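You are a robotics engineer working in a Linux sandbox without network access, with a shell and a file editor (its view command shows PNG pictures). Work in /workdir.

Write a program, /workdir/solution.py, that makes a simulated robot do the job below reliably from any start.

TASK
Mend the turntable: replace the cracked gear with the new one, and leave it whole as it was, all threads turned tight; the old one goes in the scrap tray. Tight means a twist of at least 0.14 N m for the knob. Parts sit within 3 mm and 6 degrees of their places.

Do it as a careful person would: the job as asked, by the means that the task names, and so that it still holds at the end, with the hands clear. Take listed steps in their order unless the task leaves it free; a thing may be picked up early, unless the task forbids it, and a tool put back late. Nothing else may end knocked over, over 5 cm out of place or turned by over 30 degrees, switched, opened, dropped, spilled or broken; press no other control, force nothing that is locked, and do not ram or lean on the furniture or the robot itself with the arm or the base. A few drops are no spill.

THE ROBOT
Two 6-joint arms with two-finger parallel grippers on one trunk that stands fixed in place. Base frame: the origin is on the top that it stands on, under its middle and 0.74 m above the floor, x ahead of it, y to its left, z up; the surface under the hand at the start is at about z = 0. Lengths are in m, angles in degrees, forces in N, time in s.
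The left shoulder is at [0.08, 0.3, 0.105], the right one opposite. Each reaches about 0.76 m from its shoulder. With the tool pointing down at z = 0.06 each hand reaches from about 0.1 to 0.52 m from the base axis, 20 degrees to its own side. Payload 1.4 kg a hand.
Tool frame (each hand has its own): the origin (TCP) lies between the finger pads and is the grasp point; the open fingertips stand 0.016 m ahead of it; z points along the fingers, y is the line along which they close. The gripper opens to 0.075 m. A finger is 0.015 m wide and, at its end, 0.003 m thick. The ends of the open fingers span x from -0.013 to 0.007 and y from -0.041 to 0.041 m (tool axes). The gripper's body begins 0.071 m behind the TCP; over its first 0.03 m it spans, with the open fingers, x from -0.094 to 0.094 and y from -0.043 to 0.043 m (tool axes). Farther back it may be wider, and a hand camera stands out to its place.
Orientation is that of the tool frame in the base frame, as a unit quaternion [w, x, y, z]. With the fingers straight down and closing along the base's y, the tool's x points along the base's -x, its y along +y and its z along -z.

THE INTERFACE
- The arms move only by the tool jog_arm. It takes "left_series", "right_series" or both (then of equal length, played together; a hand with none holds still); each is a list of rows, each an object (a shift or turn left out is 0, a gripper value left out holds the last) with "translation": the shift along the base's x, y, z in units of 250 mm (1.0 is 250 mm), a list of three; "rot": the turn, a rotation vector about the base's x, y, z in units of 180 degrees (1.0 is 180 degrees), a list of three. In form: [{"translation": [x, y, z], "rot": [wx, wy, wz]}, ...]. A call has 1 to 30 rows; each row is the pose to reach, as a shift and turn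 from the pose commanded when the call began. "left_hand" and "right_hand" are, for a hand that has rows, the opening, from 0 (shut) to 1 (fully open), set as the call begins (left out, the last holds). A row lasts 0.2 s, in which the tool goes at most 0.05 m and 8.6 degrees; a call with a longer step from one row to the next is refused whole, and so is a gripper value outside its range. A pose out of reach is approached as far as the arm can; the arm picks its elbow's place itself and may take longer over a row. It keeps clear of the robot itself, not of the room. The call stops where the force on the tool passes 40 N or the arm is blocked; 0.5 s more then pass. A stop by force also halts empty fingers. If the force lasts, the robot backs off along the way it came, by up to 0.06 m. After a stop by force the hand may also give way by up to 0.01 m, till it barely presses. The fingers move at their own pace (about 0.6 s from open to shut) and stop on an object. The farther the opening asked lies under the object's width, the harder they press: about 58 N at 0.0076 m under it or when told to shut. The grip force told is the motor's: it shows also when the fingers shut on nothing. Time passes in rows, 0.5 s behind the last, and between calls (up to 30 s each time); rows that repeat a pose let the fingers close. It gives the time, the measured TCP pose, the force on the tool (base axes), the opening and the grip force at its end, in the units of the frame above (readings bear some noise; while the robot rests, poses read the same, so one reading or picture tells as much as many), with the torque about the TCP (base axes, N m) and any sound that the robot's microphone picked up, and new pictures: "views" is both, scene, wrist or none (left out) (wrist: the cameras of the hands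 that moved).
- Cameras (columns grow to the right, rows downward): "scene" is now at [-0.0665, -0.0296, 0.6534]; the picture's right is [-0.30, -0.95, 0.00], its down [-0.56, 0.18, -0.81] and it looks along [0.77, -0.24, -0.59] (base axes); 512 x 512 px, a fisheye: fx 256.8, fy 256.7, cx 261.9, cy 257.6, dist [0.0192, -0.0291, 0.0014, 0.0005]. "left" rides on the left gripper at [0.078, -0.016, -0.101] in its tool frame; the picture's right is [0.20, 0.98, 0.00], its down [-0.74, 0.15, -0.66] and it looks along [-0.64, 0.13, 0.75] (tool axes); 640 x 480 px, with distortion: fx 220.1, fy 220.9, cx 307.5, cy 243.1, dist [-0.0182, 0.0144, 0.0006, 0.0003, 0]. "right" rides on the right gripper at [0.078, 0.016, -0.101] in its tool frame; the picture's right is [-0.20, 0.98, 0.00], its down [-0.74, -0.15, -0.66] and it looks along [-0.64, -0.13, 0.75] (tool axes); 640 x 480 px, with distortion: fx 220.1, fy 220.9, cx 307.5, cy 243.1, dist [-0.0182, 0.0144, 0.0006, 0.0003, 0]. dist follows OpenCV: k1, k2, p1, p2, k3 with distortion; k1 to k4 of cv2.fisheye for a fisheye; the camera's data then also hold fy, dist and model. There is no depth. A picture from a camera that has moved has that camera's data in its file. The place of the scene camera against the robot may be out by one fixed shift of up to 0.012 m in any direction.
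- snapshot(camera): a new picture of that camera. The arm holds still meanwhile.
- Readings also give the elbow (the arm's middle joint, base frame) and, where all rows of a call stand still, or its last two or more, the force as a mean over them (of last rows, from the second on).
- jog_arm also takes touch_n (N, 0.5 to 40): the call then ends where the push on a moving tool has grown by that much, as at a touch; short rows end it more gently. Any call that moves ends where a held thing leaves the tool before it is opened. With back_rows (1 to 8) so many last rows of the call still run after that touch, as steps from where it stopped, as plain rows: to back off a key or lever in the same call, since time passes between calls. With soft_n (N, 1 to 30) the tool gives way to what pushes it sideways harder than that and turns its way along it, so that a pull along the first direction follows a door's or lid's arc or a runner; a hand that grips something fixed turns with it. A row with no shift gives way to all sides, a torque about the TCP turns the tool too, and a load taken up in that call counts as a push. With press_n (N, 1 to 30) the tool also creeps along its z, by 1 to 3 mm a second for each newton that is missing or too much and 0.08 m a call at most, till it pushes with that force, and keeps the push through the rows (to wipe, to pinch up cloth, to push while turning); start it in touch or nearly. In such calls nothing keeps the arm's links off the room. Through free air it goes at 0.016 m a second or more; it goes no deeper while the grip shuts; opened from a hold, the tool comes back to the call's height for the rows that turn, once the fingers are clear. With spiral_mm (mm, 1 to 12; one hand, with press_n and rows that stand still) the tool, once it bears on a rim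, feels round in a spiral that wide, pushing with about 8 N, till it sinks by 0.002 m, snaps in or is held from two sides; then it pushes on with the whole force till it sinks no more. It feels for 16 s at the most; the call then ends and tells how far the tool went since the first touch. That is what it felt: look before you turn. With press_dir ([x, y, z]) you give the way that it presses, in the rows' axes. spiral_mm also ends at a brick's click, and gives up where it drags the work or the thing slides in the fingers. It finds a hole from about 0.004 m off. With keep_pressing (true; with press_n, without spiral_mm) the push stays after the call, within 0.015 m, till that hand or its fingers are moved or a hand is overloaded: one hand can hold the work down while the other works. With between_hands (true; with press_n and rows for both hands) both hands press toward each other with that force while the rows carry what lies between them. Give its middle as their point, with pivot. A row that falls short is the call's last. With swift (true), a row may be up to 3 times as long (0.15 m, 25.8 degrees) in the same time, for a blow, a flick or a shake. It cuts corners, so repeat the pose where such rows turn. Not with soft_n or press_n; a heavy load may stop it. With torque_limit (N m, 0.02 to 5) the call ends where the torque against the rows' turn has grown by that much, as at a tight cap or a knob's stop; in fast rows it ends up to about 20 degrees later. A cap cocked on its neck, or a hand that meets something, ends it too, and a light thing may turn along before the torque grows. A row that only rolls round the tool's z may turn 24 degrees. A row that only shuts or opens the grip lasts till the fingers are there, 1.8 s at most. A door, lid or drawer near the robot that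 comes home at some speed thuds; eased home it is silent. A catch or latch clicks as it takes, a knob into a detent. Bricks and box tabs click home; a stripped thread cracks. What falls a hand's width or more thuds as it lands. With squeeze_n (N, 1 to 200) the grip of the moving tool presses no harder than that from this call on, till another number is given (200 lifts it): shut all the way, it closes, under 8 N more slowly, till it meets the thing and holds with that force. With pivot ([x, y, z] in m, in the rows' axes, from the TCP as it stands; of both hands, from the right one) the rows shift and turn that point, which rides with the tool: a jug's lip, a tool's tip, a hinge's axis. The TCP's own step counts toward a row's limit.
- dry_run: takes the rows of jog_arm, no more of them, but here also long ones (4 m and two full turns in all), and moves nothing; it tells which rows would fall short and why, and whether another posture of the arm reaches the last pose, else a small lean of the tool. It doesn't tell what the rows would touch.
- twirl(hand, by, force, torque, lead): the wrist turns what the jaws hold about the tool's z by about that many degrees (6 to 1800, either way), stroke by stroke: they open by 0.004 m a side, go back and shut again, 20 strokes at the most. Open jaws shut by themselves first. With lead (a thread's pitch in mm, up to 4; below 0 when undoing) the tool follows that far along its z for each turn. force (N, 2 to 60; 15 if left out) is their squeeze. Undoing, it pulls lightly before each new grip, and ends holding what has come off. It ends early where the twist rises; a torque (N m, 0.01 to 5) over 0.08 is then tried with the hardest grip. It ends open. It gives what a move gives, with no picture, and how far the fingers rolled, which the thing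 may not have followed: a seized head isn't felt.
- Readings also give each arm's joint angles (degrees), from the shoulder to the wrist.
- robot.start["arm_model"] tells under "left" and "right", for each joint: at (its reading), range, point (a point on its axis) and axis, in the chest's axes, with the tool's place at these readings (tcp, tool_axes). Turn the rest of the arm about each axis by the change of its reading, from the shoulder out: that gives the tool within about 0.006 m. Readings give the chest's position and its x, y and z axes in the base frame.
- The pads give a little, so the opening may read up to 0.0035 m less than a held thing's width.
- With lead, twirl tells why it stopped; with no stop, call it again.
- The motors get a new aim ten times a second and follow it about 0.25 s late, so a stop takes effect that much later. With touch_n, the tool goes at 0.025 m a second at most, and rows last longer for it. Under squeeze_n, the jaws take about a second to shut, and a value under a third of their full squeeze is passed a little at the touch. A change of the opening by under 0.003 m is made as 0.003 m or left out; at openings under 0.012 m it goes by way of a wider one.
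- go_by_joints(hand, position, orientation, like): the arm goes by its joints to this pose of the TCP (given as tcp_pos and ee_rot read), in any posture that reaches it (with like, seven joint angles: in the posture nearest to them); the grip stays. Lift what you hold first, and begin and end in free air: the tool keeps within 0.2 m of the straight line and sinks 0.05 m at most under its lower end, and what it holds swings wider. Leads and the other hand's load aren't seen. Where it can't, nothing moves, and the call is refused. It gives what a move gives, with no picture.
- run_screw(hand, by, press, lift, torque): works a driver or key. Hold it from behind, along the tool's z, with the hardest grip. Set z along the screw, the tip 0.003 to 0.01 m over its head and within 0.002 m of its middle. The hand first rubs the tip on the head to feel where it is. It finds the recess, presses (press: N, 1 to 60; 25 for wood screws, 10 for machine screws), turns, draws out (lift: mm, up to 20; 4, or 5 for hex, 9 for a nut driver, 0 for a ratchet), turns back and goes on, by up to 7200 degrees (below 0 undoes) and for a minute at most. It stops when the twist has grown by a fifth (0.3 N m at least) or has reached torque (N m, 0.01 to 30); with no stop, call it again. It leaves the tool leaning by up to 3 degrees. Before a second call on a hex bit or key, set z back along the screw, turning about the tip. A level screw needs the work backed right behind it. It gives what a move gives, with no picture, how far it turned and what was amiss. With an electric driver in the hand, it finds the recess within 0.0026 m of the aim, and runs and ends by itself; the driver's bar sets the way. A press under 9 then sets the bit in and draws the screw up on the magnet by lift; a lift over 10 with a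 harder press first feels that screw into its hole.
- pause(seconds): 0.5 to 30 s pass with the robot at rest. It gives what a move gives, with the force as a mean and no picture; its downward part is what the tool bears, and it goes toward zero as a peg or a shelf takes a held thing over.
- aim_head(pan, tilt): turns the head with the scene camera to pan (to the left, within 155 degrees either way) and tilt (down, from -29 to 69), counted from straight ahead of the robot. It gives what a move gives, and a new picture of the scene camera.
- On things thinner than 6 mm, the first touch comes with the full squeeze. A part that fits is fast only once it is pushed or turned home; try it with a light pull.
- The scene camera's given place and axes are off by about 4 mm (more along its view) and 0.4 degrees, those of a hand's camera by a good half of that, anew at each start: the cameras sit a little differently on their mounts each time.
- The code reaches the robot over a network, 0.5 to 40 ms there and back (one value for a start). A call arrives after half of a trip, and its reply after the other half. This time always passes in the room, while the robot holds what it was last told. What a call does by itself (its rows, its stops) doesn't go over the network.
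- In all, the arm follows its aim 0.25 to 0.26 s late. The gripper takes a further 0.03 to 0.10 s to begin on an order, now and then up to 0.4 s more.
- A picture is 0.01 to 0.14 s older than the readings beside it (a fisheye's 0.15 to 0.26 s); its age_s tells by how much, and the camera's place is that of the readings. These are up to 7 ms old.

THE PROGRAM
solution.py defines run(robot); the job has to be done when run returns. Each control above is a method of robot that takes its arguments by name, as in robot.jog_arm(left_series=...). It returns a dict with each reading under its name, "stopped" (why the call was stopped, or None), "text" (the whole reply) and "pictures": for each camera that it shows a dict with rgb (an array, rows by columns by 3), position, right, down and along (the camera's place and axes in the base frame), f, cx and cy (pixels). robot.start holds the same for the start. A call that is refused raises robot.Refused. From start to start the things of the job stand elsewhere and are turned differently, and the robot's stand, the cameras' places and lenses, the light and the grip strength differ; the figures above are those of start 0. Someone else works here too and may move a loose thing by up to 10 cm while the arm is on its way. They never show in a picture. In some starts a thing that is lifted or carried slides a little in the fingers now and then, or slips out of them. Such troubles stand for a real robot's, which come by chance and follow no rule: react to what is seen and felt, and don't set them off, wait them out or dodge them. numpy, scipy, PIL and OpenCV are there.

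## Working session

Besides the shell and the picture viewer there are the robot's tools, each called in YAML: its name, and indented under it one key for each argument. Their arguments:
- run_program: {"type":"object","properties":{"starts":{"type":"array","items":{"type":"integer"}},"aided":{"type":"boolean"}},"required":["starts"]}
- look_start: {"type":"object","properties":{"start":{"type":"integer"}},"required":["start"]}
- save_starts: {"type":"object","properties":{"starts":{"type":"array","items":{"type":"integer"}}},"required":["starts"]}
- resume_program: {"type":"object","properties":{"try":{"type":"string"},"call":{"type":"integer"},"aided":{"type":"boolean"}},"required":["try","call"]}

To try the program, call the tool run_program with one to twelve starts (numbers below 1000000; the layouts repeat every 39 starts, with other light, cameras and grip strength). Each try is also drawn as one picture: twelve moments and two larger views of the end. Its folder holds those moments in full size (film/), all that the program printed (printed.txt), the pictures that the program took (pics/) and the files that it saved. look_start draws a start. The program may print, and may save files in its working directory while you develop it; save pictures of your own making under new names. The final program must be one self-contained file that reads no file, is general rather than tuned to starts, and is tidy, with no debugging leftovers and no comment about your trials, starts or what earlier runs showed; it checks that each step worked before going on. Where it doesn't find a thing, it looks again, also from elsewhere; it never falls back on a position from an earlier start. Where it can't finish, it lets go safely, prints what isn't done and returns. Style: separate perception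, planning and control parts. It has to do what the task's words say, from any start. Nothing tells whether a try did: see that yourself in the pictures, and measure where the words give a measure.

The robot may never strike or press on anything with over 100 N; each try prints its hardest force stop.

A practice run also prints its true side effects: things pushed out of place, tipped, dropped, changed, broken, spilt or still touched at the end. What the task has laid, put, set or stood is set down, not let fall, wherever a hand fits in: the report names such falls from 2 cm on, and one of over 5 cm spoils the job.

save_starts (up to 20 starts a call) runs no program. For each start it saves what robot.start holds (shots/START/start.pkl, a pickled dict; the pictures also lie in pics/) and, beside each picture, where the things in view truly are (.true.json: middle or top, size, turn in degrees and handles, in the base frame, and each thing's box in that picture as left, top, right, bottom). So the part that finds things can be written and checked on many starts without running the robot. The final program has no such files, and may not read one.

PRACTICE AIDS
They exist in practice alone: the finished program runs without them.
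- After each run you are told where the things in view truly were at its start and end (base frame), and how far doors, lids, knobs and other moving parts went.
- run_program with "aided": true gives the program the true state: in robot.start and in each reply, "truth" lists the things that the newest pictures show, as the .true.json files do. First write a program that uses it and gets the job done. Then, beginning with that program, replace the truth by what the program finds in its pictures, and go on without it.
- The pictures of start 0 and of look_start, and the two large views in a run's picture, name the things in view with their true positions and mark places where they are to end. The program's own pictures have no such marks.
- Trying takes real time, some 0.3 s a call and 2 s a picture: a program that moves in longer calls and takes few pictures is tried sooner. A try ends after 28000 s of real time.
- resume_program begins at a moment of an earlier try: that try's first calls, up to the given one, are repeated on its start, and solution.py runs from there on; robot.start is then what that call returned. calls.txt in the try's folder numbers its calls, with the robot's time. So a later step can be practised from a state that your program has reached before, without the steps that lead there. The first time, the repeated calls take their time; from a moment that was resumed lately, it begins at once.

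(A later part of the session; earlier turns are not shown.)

```bash
cd /workdir && cat src/30_camera.py src/32_pattern.py src/34_find.py src/40_work.py
```

```text
# -------------------------------------------------------------- perception

class View:
    """A picture with its lens and the pose of its camera."""

    def __init__(self, picture):
        self.rgb = np.ascontiguousarray(picture["rgb"], np.uint8)
        self.red = self.rgb[..., 0].astype(np.float32)
        axes = np.array([picture["right"], picture["down"], picture["along"]], float).T
        self.told = Pose(picture["position"], Rotation.from_matrix(axes).as_matrix())
        self.pose = self.told
        self.focal = np.array([picture["f"], picture.get("fy", picture["f"])], float)
        self.centre = np.array([picture["cx"], picture["cy"]], float)
        self.dist = np.array(picture["dist"], float)
        self.fisheye = picture.get("model") == "fisheye"
        self.shown = np.ones_like(self.red)    # zero where the robot itself may be in the way

    def project(self, points):
        """Pixels of points in the base frame; what lies behind the lens falls outside the picture."""
        x, y, z = np.moveaxis((np.asarray(points, float) - self.pose.p) @ self.pose.R, -1, 0)
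        k = self.dist
        if self.fisheye:
            r = np.maximum(np.hypot(x, y), 1e-12)
            t = np.minimum(np.arctan2(r, z), 1.5)
            gain = t * (1 + k[0] * t ** 2 + k[1] * t ** 4 + k[2] * t ** 6 + k[3] * t ** 8) / r
            u, v = x * gain, y * gain
        else:
            z = np.maximum(z, 0.3 * np.hypot(x, y) + 1e-9)
            x, y = x / z, y / z
            r2 = x * x + y * y
            gain = 1 + k[0] * r2 + k[1] * r2 ** 2 + k[4] * r2 ** 3
            u = x * gain + 2 * k[2] * x * y + k[3] * (r2 + 2 * x * x)
            v = y * gain + k[2] * (r2 + 2 * y * y) + 2 * k[3] * x * y
        return np.stack([u, v], -1) * self.focal + self.centre

    def sample(self, image, points):
        """Values of an image at the pixels of a two-dimensional array of points."""
        pixels = self.project(points).astype(np.float32)
        return cv2.remap(image, pixels[..., 0], pixels[..., 1], cv2.INTER_CUBIC)

    @cached_property
    def colours(self):
        """Masks of the colours that matter, judged against the green of the bench to cancel the camera's cast."""
        r, g, b = np.moveaxis(np.log(cv2.GaussianBlur(self.rgb.astype(np.float32), (0, 0), 0.6) + 2), -1, 0)
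        red, blue, lit = r - g, b - g, np.maximum(r, g) > np.log(22)
        green = lit & (red < -0.1) & (red > -0.45) & (blue < -0.02) & (blue > -0.35)
        bench = [np.median(c[green]) for c in (red, blue, g)] if green.sum() > 2000 else (-0.23, -0.14, 4.7)
        red, blue, bright = red - bench[0], blue - bench[1], g - bench[2]
        paint = np.clip((0.31 * red - 0.55 * blue) / 0.4, 0, 1.3) * (bright > -0.3)    # the share of yellow line
        bare = np.hypot(red - 0.31 * paint, blue + 0.55 * paint) < 0.115
        masks = {"bench": bare, "white": (np.hypot(red - 0.25, blue - 0.11) < 0.18) & ~bare & (bright > -0.7),
                 "tan": (red > 0.36) & (blue < -0.2) & ~bare, "orange": (red > 0.62) & (blue < -0.35),
                 "red": (red > 0.75) & (blue > -0.35)}
        return {name: (mask & lit).astype(np.float32) for name, mask in masks.items()}

    def hide(self, points):
        self.shown *= 1 - self.silhouette(points)

    def shows(self, point):
        return self.sample(self.shown, np.reshape(point, (1, 1, 3)))[0, 0] > 0.5

    def silhouette(self, points):
        """Mask of the pixels that a convex body through these points covers."""
        mask = np.zeros(self.red.shape, np.uint8)
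        hull = cv2.convexHull(np.round(self.project(points) * 16).astype(np.int32))
        return cv2.fillConvexPoly(mask, hull, 1, cv2.LINE_8, 4).astype(np.float32)


def peak(scores):
    """Value of the highest score and its offset from the middle of the array, to a part of a cell."""
    i, j = np.unravel_index(np.argmax(scores), scores.shape)
    if not (0 < i < scores.shape[0] - 1 and 0 < j < scores.shape[1] - 1):
        return -1.0, np.zeros(2)
    fine = [0.5 * (a - c) / (a - 2 * b + c - 1e-9) for a, b, c in (scores[i - 1:i + 2, j], scores[i, j - 1:j + 2])]
    return float(scores[i, j]), np.array([i, j]) + fine - (np.array(scores.shape) - 1) / 2


MARKER_BITS = np.array([np.pad(np.pad([[int(bit) for bit in row] for row in code.split()], 1), 1, constant_values=1)
                        for code in MARKER_CODES], float)


def draw_marker(index, x, y):
    row, column = (np.clip(np.floor((a / MARKER_SIDE + 0.5) * 7).astype(int) + 1, 0, 8) for a in (x, y))
    return MARKER_BITS[index][row, column]


def draw_teeth(index, x, y):
    centre = TOOTH_PATTERN.centres[index]
    x, y = x + centre[0], y + centre[1]
    off_tooth = np.abs(wrap(np.degrees(np.arctan2(y, x)), TOOTH_PITCH)) / TOOTH_PITCH
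    return (np.hypot(x, y) < np.interp(off_tooth, [0.10, 0.22, 0.30], [0.0281, 0.0261, 0.0237])) * 1.0


class Pattern:
    """Patches on the flat face of a part, by which its pose is measured.

    Each stage gives the grid step, the search distance, the blur and the least correlation of one round of matching.
    """

    def __init__(self, centres, half, draw, stages, least, tolerance):
        self.centres, self.half, self.draw = centres, half, draw
        self.stages, self.least, self.tolerance = stages, least, tolerance

    @lru_cache(maxsize=None)
    def template(self, index, step, blur):
        n = int(self.half / step)
        x, y = np.mgrid[-4 * n - 2:4 * n + 3, -4 * n - 2:4 * n + 3] * step / 4
        return ndimage.gaussian_filter(self.draw(index, x, y), 4 * blur / step)[2::4, 2::4].astype(np.float32)

    def match(self, view, part, step, search, blur, least):
        """The patches that lie near where this pose puts them, and their pixels."""
        points, pixels = [], []
        for index, centre in enumerate(self.centres):
            template = self.template(index, step, blur)
            grid = plane_grid(part @ Pose(centre), (len(template) // 2) * step + search, step)
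            score, offset = peak(cv2.matchTemplate(view.sample(view.red, grid), template, cv2.TM_CCOEFF_NORMED))
            if score > least:
                points.append(centre)
                pixels.append(view.project(part.apply(centre + np.r_[offset * step, 0])))
        return np.array(points), np.array(pixels)

    def track(self, view, guess, stiffness=0.005):
        """Pose of the part from a close guess, or None; stiffness holds it to the guess's height and tilt."""
        def moved(x):
            return guess @ Pose(x[:3] * 1e-3, turn(x[3:]))

        def misfit(x):
            return np.r_[(view.project(moved(x).apply(points)) - pixels).ravel(), stiffness * x[2:5]]

        x = np.zeros(6)
        for stage in self.stages:
            points, pixels = self.match(view, moved(x), *stage)
            if len(points) < self.least:
                return None
            x = least_squares(misfit, x, loss="soft_l1", f_scale=0.3).x
        errors = np.hypot(*misfit(x)[:-3].reshape(-1, 2).T)
        return moved(x) if np.sum(errors < self.tolerance) >= self.least else None


MARKER_PATTERN = Pattern(
    direction(45.0 * np.arange(8)) * MARKER_RING + UP * PLATTER.face, MARKER_SIDE / 2 + 0.002, draw_marker,
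    ((0.001, 0.012, 0.0012, 0.6), (0.0005, 0.005, 0.0007, 0.75), (0.0004, 0.002, 0.0006, 0.85),
     (0.0004, 0.002, 0.0006, 0.85)), least=4, tolerance=0.4)
TOOTH_PATTERN = Pattern(
    direction(TOOTH_PITCH * np.arange(TEETH)) * 0.0255 + UP * GEAR.face, 0.005, draw_teeth,
    ((0.0004, 0.0024, 0.0006, 0.7), (0.0003, 0.0015, 0.0005, 0.75), (0.0003, 0.0012, 0.0005, 0.75)),
    least=10, tolerance=0.5)


def face_grid(frame, kind, half, step):
    return plane_grid(frame @ Pose(UP * kind.face), half, step)


@lru_cache(maxsize=None)
def platter_template(yaw, step):
    points = plane_grid(level((0, 0, 0), -yaw), PLATTER.radius + 2 * step, step / 2)
    radius = np.hypot(points[..., 0], points[..., 1])
    picture = np.where(radius < PLATTER.radius, 1.0, 0.3)
    for index, centre in enumerate(MARKER_PATTERN.centres):
        picture *= draw_marker(index, points[..., 0] - centre[0], points[..., 1] - centre[1])
    picture[(radius < 0.028) | (radius > PLATTER.radius + 0.005)] = 0.6
    return ndimage.gaussian_filter(picture, 1.5)[::2, ::2].astype(np.float32)


def spot_platter(view, frame, search):
    """Score and rough pose of the platter, if it lies in the x-y plane of a frame."""
    step = 0.0024
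    image = view.sample(view.red, face_grid(frame, PLATTER, search + PLATTER.radius, step / 2))
    image = np.sqrt(np.maximum(cv2.GaussianBlur(image, (0, 0), 1)[::2, ::2], 0))
    image[::2] += 0.5    # keeps the correlation defined where the picture is blank
    spots = [peak(cv2.matchTemplate(image, platter_template(yaw, step), cv2.TM_CCOEFF_NORMED)) + (yaw,)
             for yaw in range(0, 360, 6)]
    score, offset, yaw = max(spots, key=lambda spot: spot[0])
    return score, frame @ level(np.r_[offset * step, 0], yaw)


def find_platter(view, frames, search):
    for frame in frames:
        platter = MARKER_PATTERN.track(view, frame)
        platter = platter or MARKER_PATTERN.track(view, spot_platter(view, frame, search)[1])
        if platter:
            return platter
    return None


def spot_teeth(view, frame, search, colour):
    """Score and rough pose of a gear of this colour, if it lies in the x-y plane of a frame."""
    step = 0.0006
    x, y, _ = np.moveaxis(plane_grid(Pose(), GEAR.radius + 0.002, step), -1, 0)
    ring, face = np.exp(-((np.hypot(x, y) - 0.0257) / 0.0018) ** 2), np.hypot(x, y) < 0.022
    grid = face_grid(frame, GEAR, search + GEAR.radius, step)
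    image = np.log(np.maximum(view.sample(view.red, grid), 0) + 10)
    detail = image - cv2.GaussianBlur(image, (0, 0), 0.002 / step)
    detail /= np.sqrt(cv2.GaussianBlur(detail ** 2, (0, 0), 0.003 / step) + 0.03 ** 2)
    cosine, sine = (correlate(detail, ring * wave(TEETH * np.arctan2(y, x)) / ring.sum()) for wave in (np.cos, np.sin))
    strength = np.hypot(cosine, sine) * (correlate(view.sample(view.colours[colour], grid), face / face.sum()) > 0.4)
    score, offset = peak(strength)
    best = np.argmax(strength)
    return score, frame @ level(np.r_[offset * step, 0], heading([cosine.flat[best], sine.flat[best]]) / TEETH)


def find_gear(view, frames, search, colour):
    score, guess = max((spot_teeth(view, frame, search, colour) for frame in frames), key=lambda spot: spot[0])
    return TOOTH_PATTERN.track(view, guess, stiffness=0.1) if score > 0.2 else None


def correlate(image, kernel):
    return cv2.matchTemplate(image.astype(np.float32), kernel.astype(np.float32), cv2.TM_CCORR)


def spot_shapes(view, evidence, frame, half, search, step, rim):
    """Places in the x-y plane of a frame where the evidence fills an outline but not its rim, the best first."""
    points = plane_grid(Pose(), np.linalg.norm(half) + rim, step)
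    image = view.sample(evidence, plane_grid(frame, search + np.linalg.norm(half) + rim, step))
    yaws = range(0, 180, 10) if len(half) > 1 else [0]
    scores = []
    for yaw in yaws:
        outside = Solid(level((0, 0, 0), yaw), half, 0).outside(points)
        within, around = outside < 0, (outside > 0.3 * rim) & (outside < rim)
        scores.append(correlate(image, within / within.sum() - around / around.sum()))
    best, turns = np.max(scores, 0), np.argmax(scores, 0)
    cells = np.argwhere((best == ndimage.maximum_filter(best, int(2 * half[0] / step))) & (best > 0.3))
    spots = [(best[i, j], frame @ level(np.r_[([i, j] - (np.array(best.shape) - 1) / 2) * step, 0], yaws[turns[i, j]]))
             for i, j in cells]
    return sorted(spots, key=lambda spot: -spot[0])


def spot_discs(view, frame, search, kind, colour, least):
    """Rough poses of round patches of a part's size and colour, the best first."""
    evidence = view.colours[colour] - 0.5 * view.colours["bench"]
    spots = spot_shapes(view, evidence, frame @ Pose(UP * kind.face), (kind.radius,), search, 0.002, 0.016)
    return [pose @ Pose(-UP * kind.face) for score, pose in spots if score > least]


def find_knob(view, frames, search):
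    """Pose of the knob by the outline of its head, taking it to stand as one of the frames does."""
    step = 0.0005
    head = cylinder(KNOB.width / 2, 0.0115, 0.020)
    fits = []
    for frame in frames:
        for knob in spot_discs(view, frame, search, KNOB, "red", 0.5)[:3]:
            for _ in range(2):
                grid = face_grid(knob, KNOB, 0.034, step)
                seen = view.sample(view.colours["red"], grid) > 0.5
                drawn = view.sample(view.silhouette(knob.apply(head)), grid) > 0.5
                if not (seen.any() and drawn.any()):
                    break
                knob = knob.shifted(grid[seen].mean(0) - grid[drawn].mean(0))
            fits.append(((seen & drawn).sum() / max(1, (seen | drawn).sum()), knob))
    overlap, knob = max(fits, key=lambda fit: fit[0], default=(0, None))
    return knob if overlap > 0.7 else None


def find_tray(view, centre, search, hidden=None):
    """Pose of the scrap tray; hidden holds the points of a part that may hang in front of it."""
    shown = 1 if hidden is None else 1 - view.silhouette(hidden)
    orange, bench = view.colours["orange"] * shown, view.colours["bench"]
    frame = Pose(at_height(centre, TRAY[2] / 2))
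    for score, tray in spot_shapes(view, orange - 0.5 * bench, frame, TRAY[:2], search, 0.003, 0.025)[:1]:
        inside = plane_grid(tray, 0.045, 0.003)
        if score > 0.5 and view.sample(orange, inside).mean() > 0.25 and view.sample(bench, inside).mean() < 0.1:
            return level(at_height(tray.p, 0), tray.yaw)
    return None


def housing_yaw(views, spindle):
    """The turn of the housing about the spindle at which it covers least of what is seen as bench."""
    grids = [plane_grid(Pose(at_height(spindle, z)), 0.12, 0.003) for z in (0, HOUSING[2])]
    bench = np.max([view.sample(view.colours["bench"], grid) for view in views for grid in grids], 0) > 0.5
    return min(range(0, 180, 3), key=lambda yaw: np.clip(
        0.008 - Solid(level(spindle, yaw), HOUSING[:2], 0).outside(grids[0][bench]), 0, None).sum())


@dataclass
class Part:
    """A loose part, with the pose at which it was last seen."""
    name: str
    kind: Kind
    colour: str
    pose: Pose = None
    fast: bool = False    # whether it is on its thread

    def solids(self):
        lift = self.pose.p[2] + self.kind.radius * np.sin(np.radians(min(self.pose.tilt, 90)))
        return [Solid(self.pose, (self.kind.radius,), lift + self.kind.face),
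                Solid(self.pose, (self.kind.width / 2,), self.pose.p[2] + self.kind.height)]

    def spot(self, view, centre, search):
        """Rough poses at which a wide view may show it on the bench."""
        if self.kind is not PLATTER:
            spots = spot_discs(view, Pose(centre), search, self.kind, self.colour, 0.9)
            return [spot for spot in spots if view.shows(spot.p)]
        score, platter = spot_platter(view, Pose(centre), search)
        return [platter] if score > 0.45 else []

    def find(self, view, frames, search):
        """Its pose in a close view, near one of these frames, or None."""
        if self.kind is PLATTER:
            return find_platter(view, frames, search)
        if self.kind is KNOB:
            return find_knob(view, frames, search)
        return find_gear(view, frames, search, self.colour)


class Workplace:
    """What is known of the bench within one arm's reach: where it is bare, and what stands on it."""
    STEP, HALF = 0.004, 0.68

    def __init__(self, foot):
        self.foot = foot
        self.cells = plane_grid(Pose(foot), self.HALF, self.STEP)
        self.explained = np.zeros(self.cells.shape[:2], bool)
        self.housing = self.tray = None
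        self.knob, self.platter = Part("knob", KNOB, "red", fast=True), Part("platter", PLATTER, "white")
        self.old_gear, self.new_gear = Part("cracked gear", GEAR, "tan"), Part("new gear", GEAR, "white")

    def learn(self, view):
        bare = (view.sample(view.colours["bench"] * view.shown, self.cells) > 0.7).astype(np.uint8)
        _, patches, sizes, _ = cv2.connectedComponentsWithStats(cv2.morphologyEx(bare, cv2.MORPH_OPEN, np.ones((3, 3))))
        self.explained |= (patches > 0) & (sizes[patches, cv2.CC_STAT_AREA] > 150)

    def solids(self, without=None):
        """The known things, apart from one part."""
        found = [Solid(Pose(), (0.06,), 0.6)]    # the column that carries the head
        if self.housing:
            found += [Solid(self.housing, FLANGES[:2], FLANGES[2]), Solid(self.housing, HOUSING[:2], HOUSING[2]),
                      Solid(self.housing, (0.07,), GEAR_TRAIN_TOP), Solid(self.housing, (0.005,), SPINDLE_TOP)]
        if self.tray:
            found += [Solid(self.tray, TRAY[:2], TRAY_FLOOR), Solid(self.tray, TRAY[:2], TRAY[2], wall=0.006)]
        for part in (self.knob, self.platter, self.old_gear, self.new_gear):
            if part.pose and part is not without:
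                found += part.solids()
        return found

    def heights(self, without=None, reserved=()):
        """A height for each cell. What was never seen bare and is no known thing is taken to rise steeply."""
        for solid in self.solids():
            self.explained |= solid.outside(self.cells) < 0.01
        depth = ndimage.distance_transform_edt(ndimage.binary_opening(~self.explained)) * self.STEP
        heights = np.where(depth > 0, np.minimum(0.02 + 3 * depth, 0.3), 0)
        for solid in self.solids(without) + list(reserved):
            heights = np.maximum(heights, solid.heights(self.cells))
        return heights

    def lookup(self, grid, points):
        index = np.round((points[:, :2] - self.foot[:2] + self.HALF) / self.STEP).astype(int)
        return grid[tuple(np.clip(index, 0, len(grid) - 1).T)]

    def resting_frames(self, part):
        """Frames near a part's last pose on each of the surfaces that it may have come to lie on."""
        if part.fast:
            return [part.pose]
        levels = [0.0, HOUSING[2], PLATTER.seat + PLATTER.face] if gap(part.pose.p, self.housing.p) < 0.2 else [0.0]
        return [part.pose] + [level(at_height(part.pose.p, z), part.pose.yaw) for z in levels
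                              if abs(z - part.pose.p[2]) > 0.008 or part.pose.tilt > 3]
```

```bash
cd /workdir && cat src/50_arm.py src/55_plan.py src/60_control.py
```

```text
# ---------------------------------------------------------------- planning

JOINTS = [0, 1, 3, 4, 5, 6]


class ArmModel:
    """Kinematics of one arm, with the errors of its joint readings and of its camera mount."""

    def __init__(self, start, side):
        model = start["arm_model"][side]
        chest = Pose(start["chest position"], np.array(start["chest axes"]).T)
        self.home = np.array(model["at"])[JOINTS]
        self.limits = np.array(model["range"])[JOINTS]
        self.points = chest.apply(np.array(model["point"])[JOINTS])
        axes = np.array(model["axis"])[JOINTS] @ chest.R.T
        self.axes = axes / np.linalg.norm(axes, axis=1, keepdims=True)
        self.home_tool = chest @ Pose(model["tcp"], Rotation.from_matrix(np.array(model["tool_axes"]).T).as_matrix())
        self.foot = at_height(self.points[0], 0)
        self.told_mount = self.home_tool.inverse() @ View(start["pictures"][side]).told
        self.offsets = np.zeros(6)
        self.mount_error = Pose()

    @property
    def mount(self):
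        return self.told_mount @ self.mount_error

    def links(self, joints):
        frames = [Pose()]
        for point, axis, angle in zip(self.points, self.axes, joints - self.home):
            R = turn(axis * angle)
            frames.append(frames[-1] @ Pose(point - R @ point, R))
        return frames

    def limbs(self, joints):
        """Points round each of the arm's straight parts."""
        spine = [self.foot] + [frame.apply(point) for frame, point in zip(self.links(joints), self.points)]
        box = 0.03 * np.mgrid[-1:2:2, -1:2:2, -1:2:2].reshape(3, -1).T
        return [np.r_[a + box, b + box] for a, b in zip(spine, spine[1:])]

    def forward(self, joints):
        return self.links(joints)[-1] @ self.home_tool

    def error(self, joints):
        """The motion that takes a pose of the hand as it is read to where it truly is."""
        return self.links(joints + self.offsets)[-1] @ self.links(joints)[-1].inverse()

    def solve(self, tool):
        """Joint readings that truly bring the tool to a pose, and how far they stay inside their ranges."""
        azimuth = heading(tool.p - self.foot)
        joints = self.home.copy()
        joints[0] += (azimuth - heading(self.home_tool.p - self.foot)) * self.axes[0, 2]
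        joints[1:4] = 10, 105, 65
        joints[5] += wrap(tool_yaw(tool) - azimuth) * self.axes[5, 2]
        for _ in range(25):
            frames = self.links(joints + self.offsets)
            now = frames[-1] @ self.home_tool
            miss = np.r_[tool.p - now.p, np.radians(turn_vector(tool.R @ now.R.T))]
            if np.abs(miss).max() < 1e-5:
                return joints, np.minimum(joints - self.limits[:, 0], self.limits[:, 1] - joints).min()
            axes = np.array([frame.R @ axis for frame, axis in zip(frames, self.axes)])
            arms = now.p - np.array([frame.apply(point) for frame, point in zip(frames, self.points)])
            step = np.degrees(np.linalg.lstsq(np.c_[np.cross(axes, arms), axes].T, miss, rcond=1e-4)[0])
            joints += step * min(1.0, 25 / np.abs(step).max())
        return joints, -90.0

    def as_read(self, tool):
        """The pose that is read when the tool truly stands at this one."""
        joints, slack = self.solve(tool)
        return self.forward(joints) if slack > -90 else tool

    def calibrate(self, sightings, platter):
        """Fit the errors, and the place of the level platter, to its poses as the camera saw them."""
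        def apply(x):
            self.offsets = x[:6]
            self.mount_error = Pose(x[6:9] * 1e-3, turn(x[9:12]))
            return level(platter.p + np.r_[x[12:14], 0] * 1e-3, platter.yaw + x[14])

        def misfit(x):
            frame = apply(x)
            rows = [x[:12] / [0.7, 1, 1, 1.5, 3, 3, 3, 3, 3, 0.25, 0.25, 0.25]]
            for joints, told, seen in sightings:
                modelled, measured = self.error(joints) @ told @ self.mount_error, frame @ seen.inverse()
                rows += [(modelled.p - measured.p) / 0.0004, turn_vector(modelled.R @ measured.R.T) / 0.12]
            return np.concatenate(rows)

        return apply(least_squares(misfit, np.zeros(15), loss="soft_l1", f_scale=2.5).x)


def finger_outline(opening):
    """Points on the edges of the fingers, in the tool's frame."""
    rise = np.arange(0, 0.085, 0.006)
    return np.concatenate([np.c_[x, side * (opening / 2 + outer * (0.003 + 0.2 * rise)), FINGERTIP - rise]
                           for x in (np.maximum(-0.013 - 1.2 * rise, -0.094), 0.007 + 0.28 * rise)
                           for side in (-1, 1) for outer in (0, 1)])


def hand_outline(opening):
    """Points on the underside of the fingers, the gripper's body and its camera."""
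    body = np.mgrid[-0.094:0.03:7j, -0.06:0.06:7j, -0.065:-0.065:1j].reshape(3, -1).T
    camera = np.mgrid[0.03:0.11:5j, -0.05:0.05:5j, -0.08:-0.08:1j].reshape(3, -1).T
    return np.r_[finger_outline(opening), body, camera]


def part_outline(kind):
    return np.concatenate([cylinder(radius, 0) for radius in np.arange(kind.radius, 0, -0.012)])


def grip_pose(kind, lean=0.0):
    """The tool's pose in the frame of a part that it grips, leaning about the fingertips."""
    tips = kind.held - FINGERTIP + 0.01 * abs(np.sin(np.radians(lean)))
    return fingers_down(UP * tips, 0, lean) @ Pose(-UP * FINGERTIP)


def least_roll(yaw, roll):
    """The usual cost of a grasp with this heading, which rolls the hand so far from its middle."""
    return abs(roll) / 45


class Planner:
    """Chooses postures, routes and parking places that keep the hand and its load clear."""
    CRUISE, MARGIN = 0.045, 0.012
    POSTURES = [(roll, 0) for roll in range(-105, 106, 15)] + [(0, -15), (0, 15), (0, 30)]

    def __init__(self, model, work):
        self.model, self.work = model, work

    def azimuth(self, point):
        return heading(point - self.model.foot)

    def chart(self, without, spread):
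        return ndimage.maximum_filter(self.work.heights(without), 2 * int(round(spread / self.work.STEP)) + 1)

    def depths(self, chart, tool, outline):
        """How deep each point of an outline lies in what the chart shows."""
        points = tool.apply(outline)
        return self.work.lookup(chart, points) - points[:, 2]

    def floor(self, load):
        """The chart for travel: everything with a margin, and over any loose thing that may have been moved."""
        return np.maximum(self.chart(load, 0.008) + self.MARGIN, self.CRUISE)

    def rank(self, stances, outline, part):
        """The stances (cost, tool pose) that the arm can reach from above, the one with most room first."""
        near, wide = self.chart(part, 0.004), self.chart(part, 0.02)
        ranked = []
        for cost, tool in stances:
            if min(self.model.solve(tool.shifted(UP * rise))[1] for rise in (0, self.CRUISE)) > 2:
                cost += np.clip(self.depths(near, tool, outline), 0, None).sum() / 0.003
                cost += np.clip(self.depths(wide, tool, outline), 0, None).sum() / 0.1
                ranked.append((cost, tool))
        return [tool for _, tool in sorted(ranked, key=lambda entry: entry[0])]

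    def grasps(self, part, outline, roll_cost):
        stances = []
        for roll, lean in self.POSTURES:
            yaw = self.azimuth(part.pose.p) + roll
            frame = part.pose @ level((0, 0, 0), yaw - part.pose.yaw)
            if part.pose.tilt < 3:
                frame = level(part.pose.p, yaw)
            stances.append((roll_cost(yaw, roll) + abs(lean) / 5, frame @ grip_pose(part.kind, lean)))
        return self.rank(stances, outline, part)

    def set_downs(self, part, grip, outline, point, may_lean):
        """Tool poses that stand a held part on a point; where it may lean, on the edge of its underside."""
        rest = grip.inverse()
        rest = level((0, 0, 0), -tool_yaw(rest)) @ rest
        stances = []
        for roll, lean in self.POSTURES:
            if may_lean or not lean:
                edge = part.kind.radius * abs(np.sin(np.radians(lean)))
                frame = level(point + UP * edge, self.azimuth(point) + roll) @ Pose(R=turn([0, -lean, 0]))
                stances.append((abs(roll) / 45 + abs(lean) / 5, frame @ rest))
        return self.rank(stances, outline, part)

    def parking(self, part, reserved=()):
        """Bare places for a part at an easy reach, the roomiest and nearest to the turntable first."""
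        cells = self.work.cells
        room = ndimage.distance_transform_edt(self.work.heights(part, reserved) <= 0) * self.work.STEP
        room -= part.kind.radius
        reach, way = (np.linalg.norm((cells - point)[..., :2], axis=-1) for point in (self.model.foot, self.work.housing.p))
        merit = 4 * np.minimum(room, 0.035) + np.minimum(room, 0.07) - 0.3 * way
        merit -= 3 * np.maximum(np.abs(reach - 0.28) - 0.09, 0)
        usable = (room > 0.008) & (reach > 0.13) & (reach < 0.45) & (cells[..., 0] > self.model.foot[0])
        places = []
        for point in cells[usable][np.argsort(-merit[usable])]:
            if all(gap(point, other) > 0.04 for other in places):
                places.append(point)
            if len(places) == 6:
                break
        return places

    def over(self, tool, outline, load, least):
        """The pose straight above this one from which the hand can travel."""
        return tool.shifted(UP * max(least, self.depths(self.floor(load), tool, outline).max()))

    def route(self, start, goal, outline, load):
        """Poses that sweep round the arm's foot to the goal, as low as the things on the way allow."""
        ends = []
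        for pose in (start, goal):
            azimuth, yaw = self.azimuth(pose.p), tool_yaw(pose)
            ends.append((np.array([gap(pose.p, self.model.foot), azimuth, wrap(yaw - azimuth)]),
                         Pose(R=turn(-UP * yaw) @ pose.R)))
        (first, first_lean), (last, last_lean) = ends
        count = int(max(gap(start.p, goal.p) / 0.006, abs(last[2] - first[2]) / 3)) + 2
        poses = []
        for share in np.linspace(0, 1, count):
            reach, azimuth, roll = first + share * (last - first)
            poses.append(level(self.model.foot + direction(azimuth) * reach, azimuth + roll)
                         @ first_lean.towards(last_lean, share))
        floor = self.floor(load)
        heights = np.array([max(self.depths(floor, pose, outline).max(), min(start.p[2], goal.p[2])) for pose in poses])
        heights[0], heights[-1] = max(heights[0], start.p[2]), max(heights[-1], goal.p[2])
        heights = (heights - 0.006 * np.abs(np.arange(count) - np.arange(count)[:, None])).max(1)
        poses = [pose.shifted(UP * z) for pose, z in zip(poses, heights)]
        return poses[:-1:2] + [poses[-1], goal]


# ----------------------------------------------------------------- control

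class Setback(Exception):
    """A step went wrong and is worth another try."""


class Hand:
    """Moves one hand by true poses and takes its pictures."""
    FULL_OPENING = 0.075

    def __init__(self, robot, side):
        self.robot, self.side = robot, side
        self.model = ArmModel(robot.start, side)
        self.reply = robot.start
        self.aim = self.read
        self.opening = self.width

    @property
    def joints(self):
        return np.array(self.reply[self.side + "_joint angles"])[JOINTS]

    @property
    def read(self):
        w, x, y, z = self.reply[self.side + "_ee_rot"]
        return Pose(self.reply[self.side + "_tcp_pos"], Rotation.from_quat([x, y, z, w]).as_matrix())

    @property
    def tool(self):
        return self.model.error(self.joints) @ self.read

    @property
    def width(self):
        return self.reply[self.side + "_width"]

    @property
    def twist(self):
        """The torque on the tool about the vertical."""
        return self.reply[self.side + "_moment"][2]

    def look(self):
        view = View(self.robot.snapshot(camera=self.side)["pictures"][self.side])
        view.pose = self.model.error(self.joints) @ view.told @ self.model.mount_error
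        view.hide(self.tool.apply(finger_outline(self.width + 0.012)))
        return view

    def series(self, poses):
        return {self.side + "_series": [{"translation": ((pose.p - self.aim.p) / 0.25).tolist(),
                                         "rot": (turn_vector(pose.R @ self.aim.R.T) / 180).tolist()} for pose in poses]}

    def jog(self, poses, opening=None, **options):
        """Play rows through these poses, given as the arm reads them. Tells whether they ran to their end."""
        if opening is not None:
            self.opening = opening
            options[self.side + "_hand"] = opening / self.FULL_OPENING
        self.reply = self.robot.jog_arm(**self.series(poses), **options)
        done = not self.reply["stopped"] and not any("out of reach" in key for key in self.reply)
        self.aim = poses[-1] if done else self.read
        return done

    def can_follow(self, path):
        """Whether the arm can take these poses without meeting its limits or the robot itself."""
        poses = [self.model.as_read(pose) for pose in path[::-(len(path) // 12 + 1)][::-1]]
        return not any("fall short" in key for key in self.robot.dry_run(**self.series(poses)))

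    def follow(self, path, pace=0.025, turning=7.5, **options):
        """Go through true poses at so many metres and degrees a row, and come to rest."""
        poses = [self.aim] + [self.model.as_read(pose) for pose in path]
        rows = np.r_[0, np.cumsum([max(np.linalg.norm(b.p - a.p) / pace, a.angle(b) / turning, 1e-6)
                                   for a, b in zip(poses, poses[1:])])]
        marks = np.interp(np.linspace(0, rows[-1], int(rows[-1]) + 2)[1:], rows, np.arange(len(poses)))
        poses += poses[-1:]
        poses = [poses[int(mark)].towards(poses[int(mark) + 1], mark % 1) for mark in marks] + poses[-1:]
        return all(self.jog(poses[i:i + 30], **options) for i in range(0, len(poses), 30))

    def glide(self, path, **options):
        """Follow a path through free air, and learn by how much the arm trails its aim."""
        if not self.follow(path, **options):
            raise Setback("the arm was stopped on its way")
        self.aim = self.aim.towards(self.read, 0.3)

    def nudge(self, shift, rotation=(0, 0, 0), pace=0.004, **options):
        """Go on from the present aim, whatever the arm trails it by."""
        goal = self.aim.shifted(shift).turned(rotation)
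        count = int(max(np.linalg.norm(shift) / pace, np.linalg.norm(rotation) / 3)) + 1
        return self.jog([self.aim.towards(goal, (i + 1) / count) for i in range(count)] + [goal], **options)

    def correct(self, goal, **options):
        """Take up what the tool's reading still lacks of a true pose."""
        return self.nudge(goal.p - self.tool.p, turn_vector(goal.R @ self.tool.R.T), **options)

    def settle(self, goal, tolerance=0.001):
        """Come down on a pose till it is met, each time from above, so that the joints' friction stays on one side."""
        for gain in (1.0, 0.8, 0.6, 0.6):
            end = self.aim.shifted(gain * (goal.p - self.tool.p)).turned(gain * turn_vector(goal.R @ self.tool.R.T))
            if not self.jog([end.shifted(UP * rise) for rise in (0.009, 0.009, 0.006, 0.003, 0, 0)]):
                raise Setback("the hand was stopped as it came down")
            if gap(self.tool.p, goal.p) < tolerance and abs(self.tool.p[2] - goal.p[2]) < 0.0015:
                break
        self.aim = self.read

    def lower(self, z, force=9):
        """Go straight down to a height or a touch; tells whether it was a touch."""
        return not self.nudge(UP * (z - self.tool.p[2]), touch_n=force)

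    def stir(self, radius, twist, depth=0.004):
        """Press down while circling and twisting to and fro, and come to rest where the hand has got to."""
        centre = self.aim.shifted(-UP * depth)
        rows = [centre.shifted(direction(45 * i) * radius * min(1, i / 4, (20 - i) / 4))
                .turned(UP * twist * np.sin(np.radians(54 * i))) for i in range(21)]
        self.jog(rows + [centre])
        self.nudge(UP * max(0, self.read.p[2] - self.aim.p[2]))

    def set_fingers(self, opening, **options):
        self.jog([self.aim], opening, **options)
```

```bash
cd /workdir && cat tools/dev.py tools/x6.py tools/off.py tools/ed.py tools/mk.sh tools/rep.sh; ls; ls runs 2>/dev/null | tail -30
```

```text
# ======================= development harness
import pickle as _pickle, time as _time
np.set_printoptions(precision=4,suppress=True,linewidth=200)
_LOG=[]; _F=open('dev.txt','w')
def say(*a):
    print(*a,file=_F,flush=True)
def fmt(T): return '[%.1f %.1f %.1f | %.1f %.1f %.1f]'%(*(T.p*1e3),*Rotation.from_matrix(T.R@(FINGERS_DOWN if T.R[2,2]<0 else np.eye(3))).as_euler('ZYX',degrees=True))
_BORING=('time','left_','right_','chest','head pan','left joints allow','right joints allow')
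class Tap:
    def __init__(s,robot):
        s._r=robot; s.start=robot.start; s.Refused=robot.Refused; s.n=0; s.side='right'
        s.resumed=None
        if robot.start.get('time',1)>0:
            t,n=open('/workdir/resume.txt').read().split(); s.resumed=(t,int(n)); s.n=int(n)
        _LOG.append(('start',{},s.start)); s.truth=s.start.get('truth')
    def __getattr__(s,name):
        f=getattr(s._r,name)
        def g(**kw):
            r=f(**kw)
            s.n+=1; _LOG.append((name,kw,r)); s.truth=r.get('truth',s.truth)
            for sd in('left','right'):
                if sd+'_series' in kw or kw.get('hand')==sd: s.side=sd
            sd=s.side
            if sd+'_tcp_pos' in r:
                w,x,y,z=r[sd+'_ee_rot']
                extra=[l.replace('the force on the tool changed by as much as was asked','TOUCH').replace("the commanded pose now lies on the row's line, as far along as the tool got",'aim on line').replace(' (%s hand)'%sd,'') for l in r['text'].split('\n') if not l.startswith(_BORING) and not l.startswith('truth')]
                say('  #%d %s%.1fs'%(s.n,'' if name=='jog_arm' else name+' ',r['time']),' '.join('%s=%s'%(k.replace(sd+'_',''),len(v) if 'series' in k else (round(v,3) if isinstance(v,float) else v)) for k,v in kw.items()),fmt(Pose(r[sd+'_tcp_pos'],Rotation.from_quat([x,y,z,w]).as_matrix())),'F',r[sd+'_contact_force'],'Mz',r[sd+'_moment'][2],'w %.1f'%(r[sd+'_width']*1e3),r[sd+'_gripper_force'],*extra)
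            elif name!='snapshot': say('  #%d %s'%(s.n,name),r['text'][:300])
            return r
        return g
    def thing(s,name):
        for t in s.truth or []:
            if t['name']==name and 'centre' in t: return t
def _save():
    _pickle.dump(_LOG,open('log.pkl','wb'))
_NAMED={'KNOB':KNOB,'PLATTER':PLATTER,'GEAR':GEAR}
def checkpoint(job,robot,index):
    class P(_pickle.Pickler):
        def persistent_id(s,o):
            if o is robot: return 'robot'
            if isinstance(o,type) and o.__module__==__name__ and globals().get(o.__name__) is o: return o.__name__
            for n,k in _NAMED.items():
                if o is k: return n
    with open('state_%d.pkl'%robot.n,'wb') as f: P(f).dump((job,index))
    say('>> CHECKPOINT',robot.n,index)
def restore(robot,t,n):
    class U(_pickle.Unpickler):
        def persistent_load(s,n): return robot if n=='robot' else globals()[n]
    return U(open('/workdir/runs/%s/state_%d.pkl'%(t,n),'rb')).load()
def begin(robot):
    """the job and the index of its next step, fresh or from a checkpoint"""
    if robot.resumed: return restore(robot,*robot.resumed)
    return Repair(robot,find_turntable(robot)),0
_attempt=Repair.attempt
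def _logged(self,name,step):
    robot=self.robot; w=self.work; names=[n for n,_ in self.steps()]
    def one():
        say('>> STEP',name,robot.n,'%.0fs'%self.hand.reply['time'])
        if name in names and names.index(name)>0: checkpoint(self,robot,names.index(name))
        try: step()
        except (Setback,robot.Refused) as e: say('>> SETBACK',robot.n,e); raise
    ok=_attempt(self,name,one)
    say('>',*['%s %s'%(p.name[:5],p.pose and fmt(p.pose)) for p in (w.knob,w.platter,w.old_gear,w.new_gear)],'tray',w.tray and fmt(w.tray),'housing',w.housing and fmt(w.housing))
    return ok
Repair.attempt=_logged
_mg=Handler.measure_grip
def _mg2(self):
    r=_mg(self); t=self.robot.thing(self.load.name.replace('platter','marker platter')); say('> grip',self.load.name,r is not None,fmt(self.grip),'at',fmt(self.load.pose),t and (t['centre'],t['yaw'],t['tilt'])); return r
Handler.measure_grip=_mg2
_me=Handler.measure
def _me2(self,part,search):
    r=_me(self,part,search); t=self.robot.thing(part.name.replace('platter','marker platter')); say('> measure',part.name,r,fmt(part.pose),t and (t['centre'],t['yaw'],t['tilt'])); return r
Handler.measure=_me2
_run=run
def run(robot):
    robot=Tap(robot)
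    try:
        if not robot.resumed: return _run(robot)
        job,first=restore(robot,*robot.resumed); steps=job.steps()[first:]
        while steps and job.attempt(*steps[0]): del steps[0]
        job.withdraw(); print('left',[n for n,_ in steps])
    finally: _save()
import glob,pickle,sys,os,json
_src=''.join(open(f).read() for f in sorted(glob.glob('/workdir/src/*.py')))
exec(compile(_src,'src','exec'))
from PIL import Image
np.set_printoptions(precision=4,suppress=True,linewidth=200)
def fmt(T): return '[%.1f %.1f %.1f | %.1f %.1f %.1f]'%(*(T.p*1e3),*Rotation.from_matrix(T.R@(FINGERS_DOWN if T.R[2,2]<0 else np.eye(3))).as_euler('ZYX',degrees=True))
def load(run): return pickle.load(open(f'/workdir/runs/{run}/log.pkl','rb'))
def shot(s): return pickle.load(open(f'/workdir/shots/{s}/start.pkl','rb'))
def truth(s):
    th={}
    for c in ('scene','left','right'):
        for t in json.load(open(f'/workdir/shots/{s}/pics/000_{c}.true.json'))['things']:
            if 'centre' in t and (t['name']!='leaflet' or 'leaflet' not in th or abs(t['centre'][1]-th['marker platter']['centre'][1])<abs(th['leaflet']['centre'][1]-th['marker platter']['centre'][1])): th[t['name']]=t
    return th
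STARTS=[s for s in range(39) if s not in(7,8)]
def show(rows,name='a'):
    W=max(sum(i.shape[1] for i in r) for r in rows)
    out=[]
    for r in rows:
        H=max(i.shape[0] for i in r); r=[np.pad(i if i.ndim==3 else np.dstack([i]*3),((0,H-i.shape[0]),(0,0),(0,0))) for i in r]
        x=np.hstack(r); out.append(np.pad(x,((0,0),(0,W-x.shape[1]),(0,0))))
    Image.fromarray(np.clip(np.vstack(out),0,255).astype(np.uint8)).save(f'/workdir/view/{name}.png')
def top(v,frame,half,step): return v.sample(v.rgb,plane_grid(frame,half,step))[::-1,::-1].copy()
class Run:
    def __init__(s,name,side=None,cal=5):
        s.L=L=load(name)
        s.side=side or [l[1]['camera'] for l in L if l[0]=='snapshot' and l[1]['camera']!='scene'][0]
        s.snaps=[i for i,l in enumerate(L) if l[0]=='snapshot' and l[1]['camera']==s.side]
        s.m=ArmModel(L[0][2],s.side); t=truth(int(name.split('start')[1])%39)['marker platter']
        s.platter=level(at_height(t['centre'],PLATTER.seat),t['yaw']+90); S=[]
        for i in s.snaps[:cal]:
            v=s.view(i); p=find_platter(v,[s.platter],0.06)
            if p is None: continue
            S.append((s.q(i),v.told,v.pose.inverse()@p)); s.platter=s.m.calibrate(S,s.platter)
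    def rep(s,i):
        while s.side+'_joint angles' not in s.L[i][2]: i-=1
        return s.L[i][2]
    def q(s,i): return np.array(s.rep(i)[s.side+'_joint angles'])[JOINTS]
    def tool(s,i):
        r=s.rep(i); w,x,y,z=r[s.side+'_ee_rot']; return s.m.error(s.q(i))@Pose(r[s.side+'_tcp_pos'],Rotation.from_quat([x,y,z,w]).as_matrix())
    def view(s,i):
        P=s.L[i][2]['pictures']
        if s.side not in P: return View(P['scene'])
        v=View(P[s.side]); v.pose=s.m.error(s.q(i))@v.told@s.m.mount_error; return v
    def true(s,i,name):
        for t in s.L[i][2].get('truth',[]):
            if t['name']==name and 'centre' in t: return t
import re
def parse(s):
    a=[float(x) for x in re.findall(r'-?[\d.]+',s)]; return Pose(np.array(a[:3])*1e-3,Rotation.from_euler('ZYX',a[3:6],degrees=True).as_matrix())
def events(run,pat):
    """(index of the picture's call, line) for the dev lines that match"""
    L=load(run); n=0; out=[]
    for l in open(f'/workdir/runs/{run}/dev.txt'):
        m=re.match(r'  #(\d+)',l)
        if m: n=int(m.group(1))
        elif re.search(pat,l):
            i=n+1
            while i<len(L) and L[i][0]=='snapshot' and L[i][1]['camera']=='scene': i+=1
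            out.append((i,l.strip()))
    return out
def sub(f,a,b):
    f='/workdir/src/'+f; s=open(f).read(); assert s.count(a)==1,(f,a,s.count(a)); open(f,'w').write(s.replace(a,b))
def between(f,a,b,new):
    f='/workdir/src/'+f; s=open(f).read(); assert s.count(a)==1,(f,a,s.count(a)); i=s.index(a); j=s.index(b,i) if b else len(s); open(f,'w').write(s[:i]+new+s[j:])
def add(f,new):
    open('/workdir/src/'+f,'a').write(new)
#!/bin/bash
cd /workdir
if [ $# -gt 0 ]; then cat src/*.py tools/dev.py "$@" > solution.py; else cat src/*.py > solution.py; fi
mkdir -p /tmp/chk && cd /tmp/chk && python3 -c "import runpy; runpy.run_path('/workdir/solution.py')['run']; print('built')"
#!/bin/bash
# short report of runs
for d in "$@"; do echo "== $d: $(tail -1 /workdir/runs/$d/printed.txt | cut -c1-200)"; grep -E 'SETBACK' /workdir/runs/$d/dev.txt | cut -c1-200 | head -12; grep -oE '(sound|heard)[^;]*' /workdir/runs/$d/dev.txt | sort | uniq -c; done
__pycache__
bak
pics
resume.txt
runs
shots
solution.py
src
start0
tools
view
007_start0
008_start0
009_start0
010_start0
011_start0
012_start0
013_start0
014_start0
015_start0
016_start0
017_start0
018_start0
019_start0
019_start1
019_start2
019_start3
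020_start0
020_start1
020_start2
020_start3
021_start10
021_start11
021_start12
021_start13
021_start14
021_start2
021_start4
021_start5
021_start6
021_start9
```

View /workdir/start0/pics/000_scene.png

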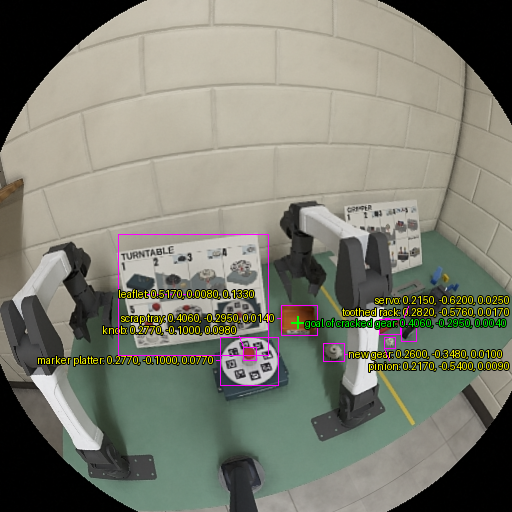

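```bash
cd /workdir && ls runs/021_start10 runs/021_start10/film | head -50; awk '/>> STEP fit the platter/{c++} c==1' runs/021_start10/dev.txt | cut -c1-190 | head -60
```

```text
runs/021_start10:
calls.txt
dev.txt
film
film.png
log.pkl
pics
printed.txt
solution.py
state_101.pkl
state_113.pkl
state_133.pkl
state_141.pkl
state_156.pkl
state_175.pkl
state_19.pkl
state_205.pkl
state_214.pkl
state_238.pkl
state_297.pkl

runs/021_start10/film:
00_0s.png
01_17s.png
02_38s.png
03_68s.png
04_91s.png
05_117s.png
06_149s.png
07_180s.png
08_217s.png
09_285s.png
10_354s.png
11_428s.png
>> STEP fit the platter 175 219s
>> CHECKPOINT 175 7
  #176 220.2s series=1 hand=0.747 [268.6 -163.0 123.8 | 31.9 1.4 3.3] F [0.4, -0.1, -2.8] Mz 0.03 w 55.8 0.2
  #177 dry_run every row is in reach
  #178 223.0s series=10 [170.0 38.6 71.5 | 87.6 1.7 3.0] F [-2.5, -7.3, -1.7] Mz -0.04 w 55.8 0.1
> measure platter True [179.6 45.1 4.4 | 92.0 -0.5 0.2] ([0.166, 0.046, 0.011], 3.0, 0)
  #180 224.2s series=3 [170.1 34.1 46.7 | 88.2 2.6 3.2] F [-0.5, 0.2, 1.9] Mz -0.06 w 55.8 0.1
> measure platter True [180.1 46.6 4.4 | 91.9 -0.8 0.2] ([0.166, 0.046, 0.011], 3.0, 0)
  #182 226.0s series=6 [172.9 37.6 28.6 | 88.3 2.1 2.6] F [-0.9, -0.9, 2.4] Mz -0.05 w 55.8 0.0
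  #183 227.4s series=1 hand=0.0 [173.2 37.4 28.2 | 88.3 2.0 2.7] F [0.5, 7.2, 5.6] Mz -0.02 w 38.9 54.0
  #184 229.3s series=7 [174.6 40.8 64.5 | 88.4 1.9 2.6] F [-1.0, 0.3, -3.6] Mz -0.03 w 38.9 54.3
  #185 232.7s series=14 [271.1 -161.3 136.5 | 41.2 2.7 2.0] F [5.1, 2.7, -0.2] Mz 0.04 w 38.9 54.6
> grip platter True [0.6 0.4 24.1 | -5.9 -0.6 -0.3] at [282.0 -159.2 112.0 | 44.8 -0.5 -0.2] ([0.27, -0.155, 0.122], -44.0, 1)
  #187 234.5s series=6 [266.5 -165.5 124.8 | 40.0 3.8 2.1] F [1.6, 1.4, 0.2] Mz 0.02 w 38.9 53.8
  #188 236.2s series=6 [268.0 -163.1 124.7 | 40.3 3.3 2.1] F [0.9, 0.1, 1.9] Mz 0.04 w 38.9 54.1
  #189 238.0s series=11 touch_n=12 [267.0 -163.6 112.3 | 40.3 3.4 2.1] F [-3.5, -3.5, 1.0] Mz 0.0 w 38.9 53.5 stopped in row 6: TOUCH; aim on line
  #190 242.9s series=22 [266.6 -163.0 111.8 | 39.2 3.2 2.0] F [-1.4, -0.9, 11.1] Mz -0.13 w 38.9 53.9
  #191 243.8s series=2 [266.7 -163.5 112.3 | 39.6 3.3 2.0] F [-4.3, -2.8, 0.1] Mz -0.04 w 38.9 53.6
  #192 244.9s series=8 touch_n=14 [266.5 -163.3 112.2 | 39.8 3.2 2.0] F [-4.1, -3.3, 0.5] Mz -0.03 w 38.9 53.8 stopped in row 3: TOUCH; aim on line
  #193 249.8s series=22 [266.5 -163.3 112.0 | 39.2 3.3 2.0] F [2.4, 1.4, 11.3] Mz -0.05 w 38.9 53.1
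  #194 250.7s series=2 [266.5 -163.2 112.4 | 39.7 3.3 2.0] F [-3.2, -4.7, -0.6] Mz -0.08 w 38.9 53.5
  #195 251.8s series=8 touch_n=14 [266.6 -163.3 112.4 | 39.7 3.3 2.0] F [-3.3, -3.0, -0.1] Mz -0.05 w 38.9 53.8 stopped in row 3: TOUCH; aim on line
  #196 256.7s series=22 [266.5 -163.0 111.7 | 39.2 3.2 1.9] F [0.5, -0.4, 11.2] Mz -0.08 w 38.9 53.8
  #197 257.6s series=2 [266.6 -163.0 112.2 | 39.5 3.3 2.0] F [-2.3, -2.5, 2.8] Mz -0.05 w 38.9 53.9
  #198 258.8s series=8 touch_n=14 [266.7 -163.1 112.4 | 39.6 3.1 2.0] F [-3.1, -3.7, 0.3] Mz -0.02 w 38.9 54.1 stopped in row 3: TOUCH; aim on line
  #199 263.6s series=22 [266.6 -163.0 111.9 | 39.1 3.3 2.0] F [-0.4, -1.7, 10.7] Mz -0.08 w 38.9 53.9
  #200 264.6s series=2 [267.0 -163.1 112.5 | 39.5 3.5 2.1] F [1.3, 1.1, 4.4] Mz -0.05 w 38.9 53.4
  #201 265.8s series=8 touch_n=14 [266.8 -163.3 112.3 | 39.6 3.0 2.1] F [-3.7, -3.5, 0.7] Mz -0.02 w 38.9 53.5 stopped in row 4: TOUCH; aim on line
  #202 270.7s series=22 [266.5 -163.1 111.8 | 39.2 3.3 1.9] F [-2.5, -1.5, 10.0] Mz -0.1 w 38.9 54.0
  #203 271.6s series=2 [266.8 -163.2 112.3 | 39.6 3.5 2.0] F [-3.8, -2.5, 2.0] Mz -0.06 w 38.9 53.4
  #204 272.7s series=8 touch_n=14 [266.8 -163.3 112.3 | 39.6 3.5 2.0] F [-4.2, -3.2, 0.0] Mz -0.01 w 38.9 53.8 stopped in row 3: TOUCH; aim on line
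>> SETBACK 204 the platter didn't go down the spindle
  #205 274.1s series=4 [269.9 -161.2 130.7 | 39.7 2.6 1.9] F [-2.9, -2.4, -4.0] Mz -0.04 w 38.9 53.7
```

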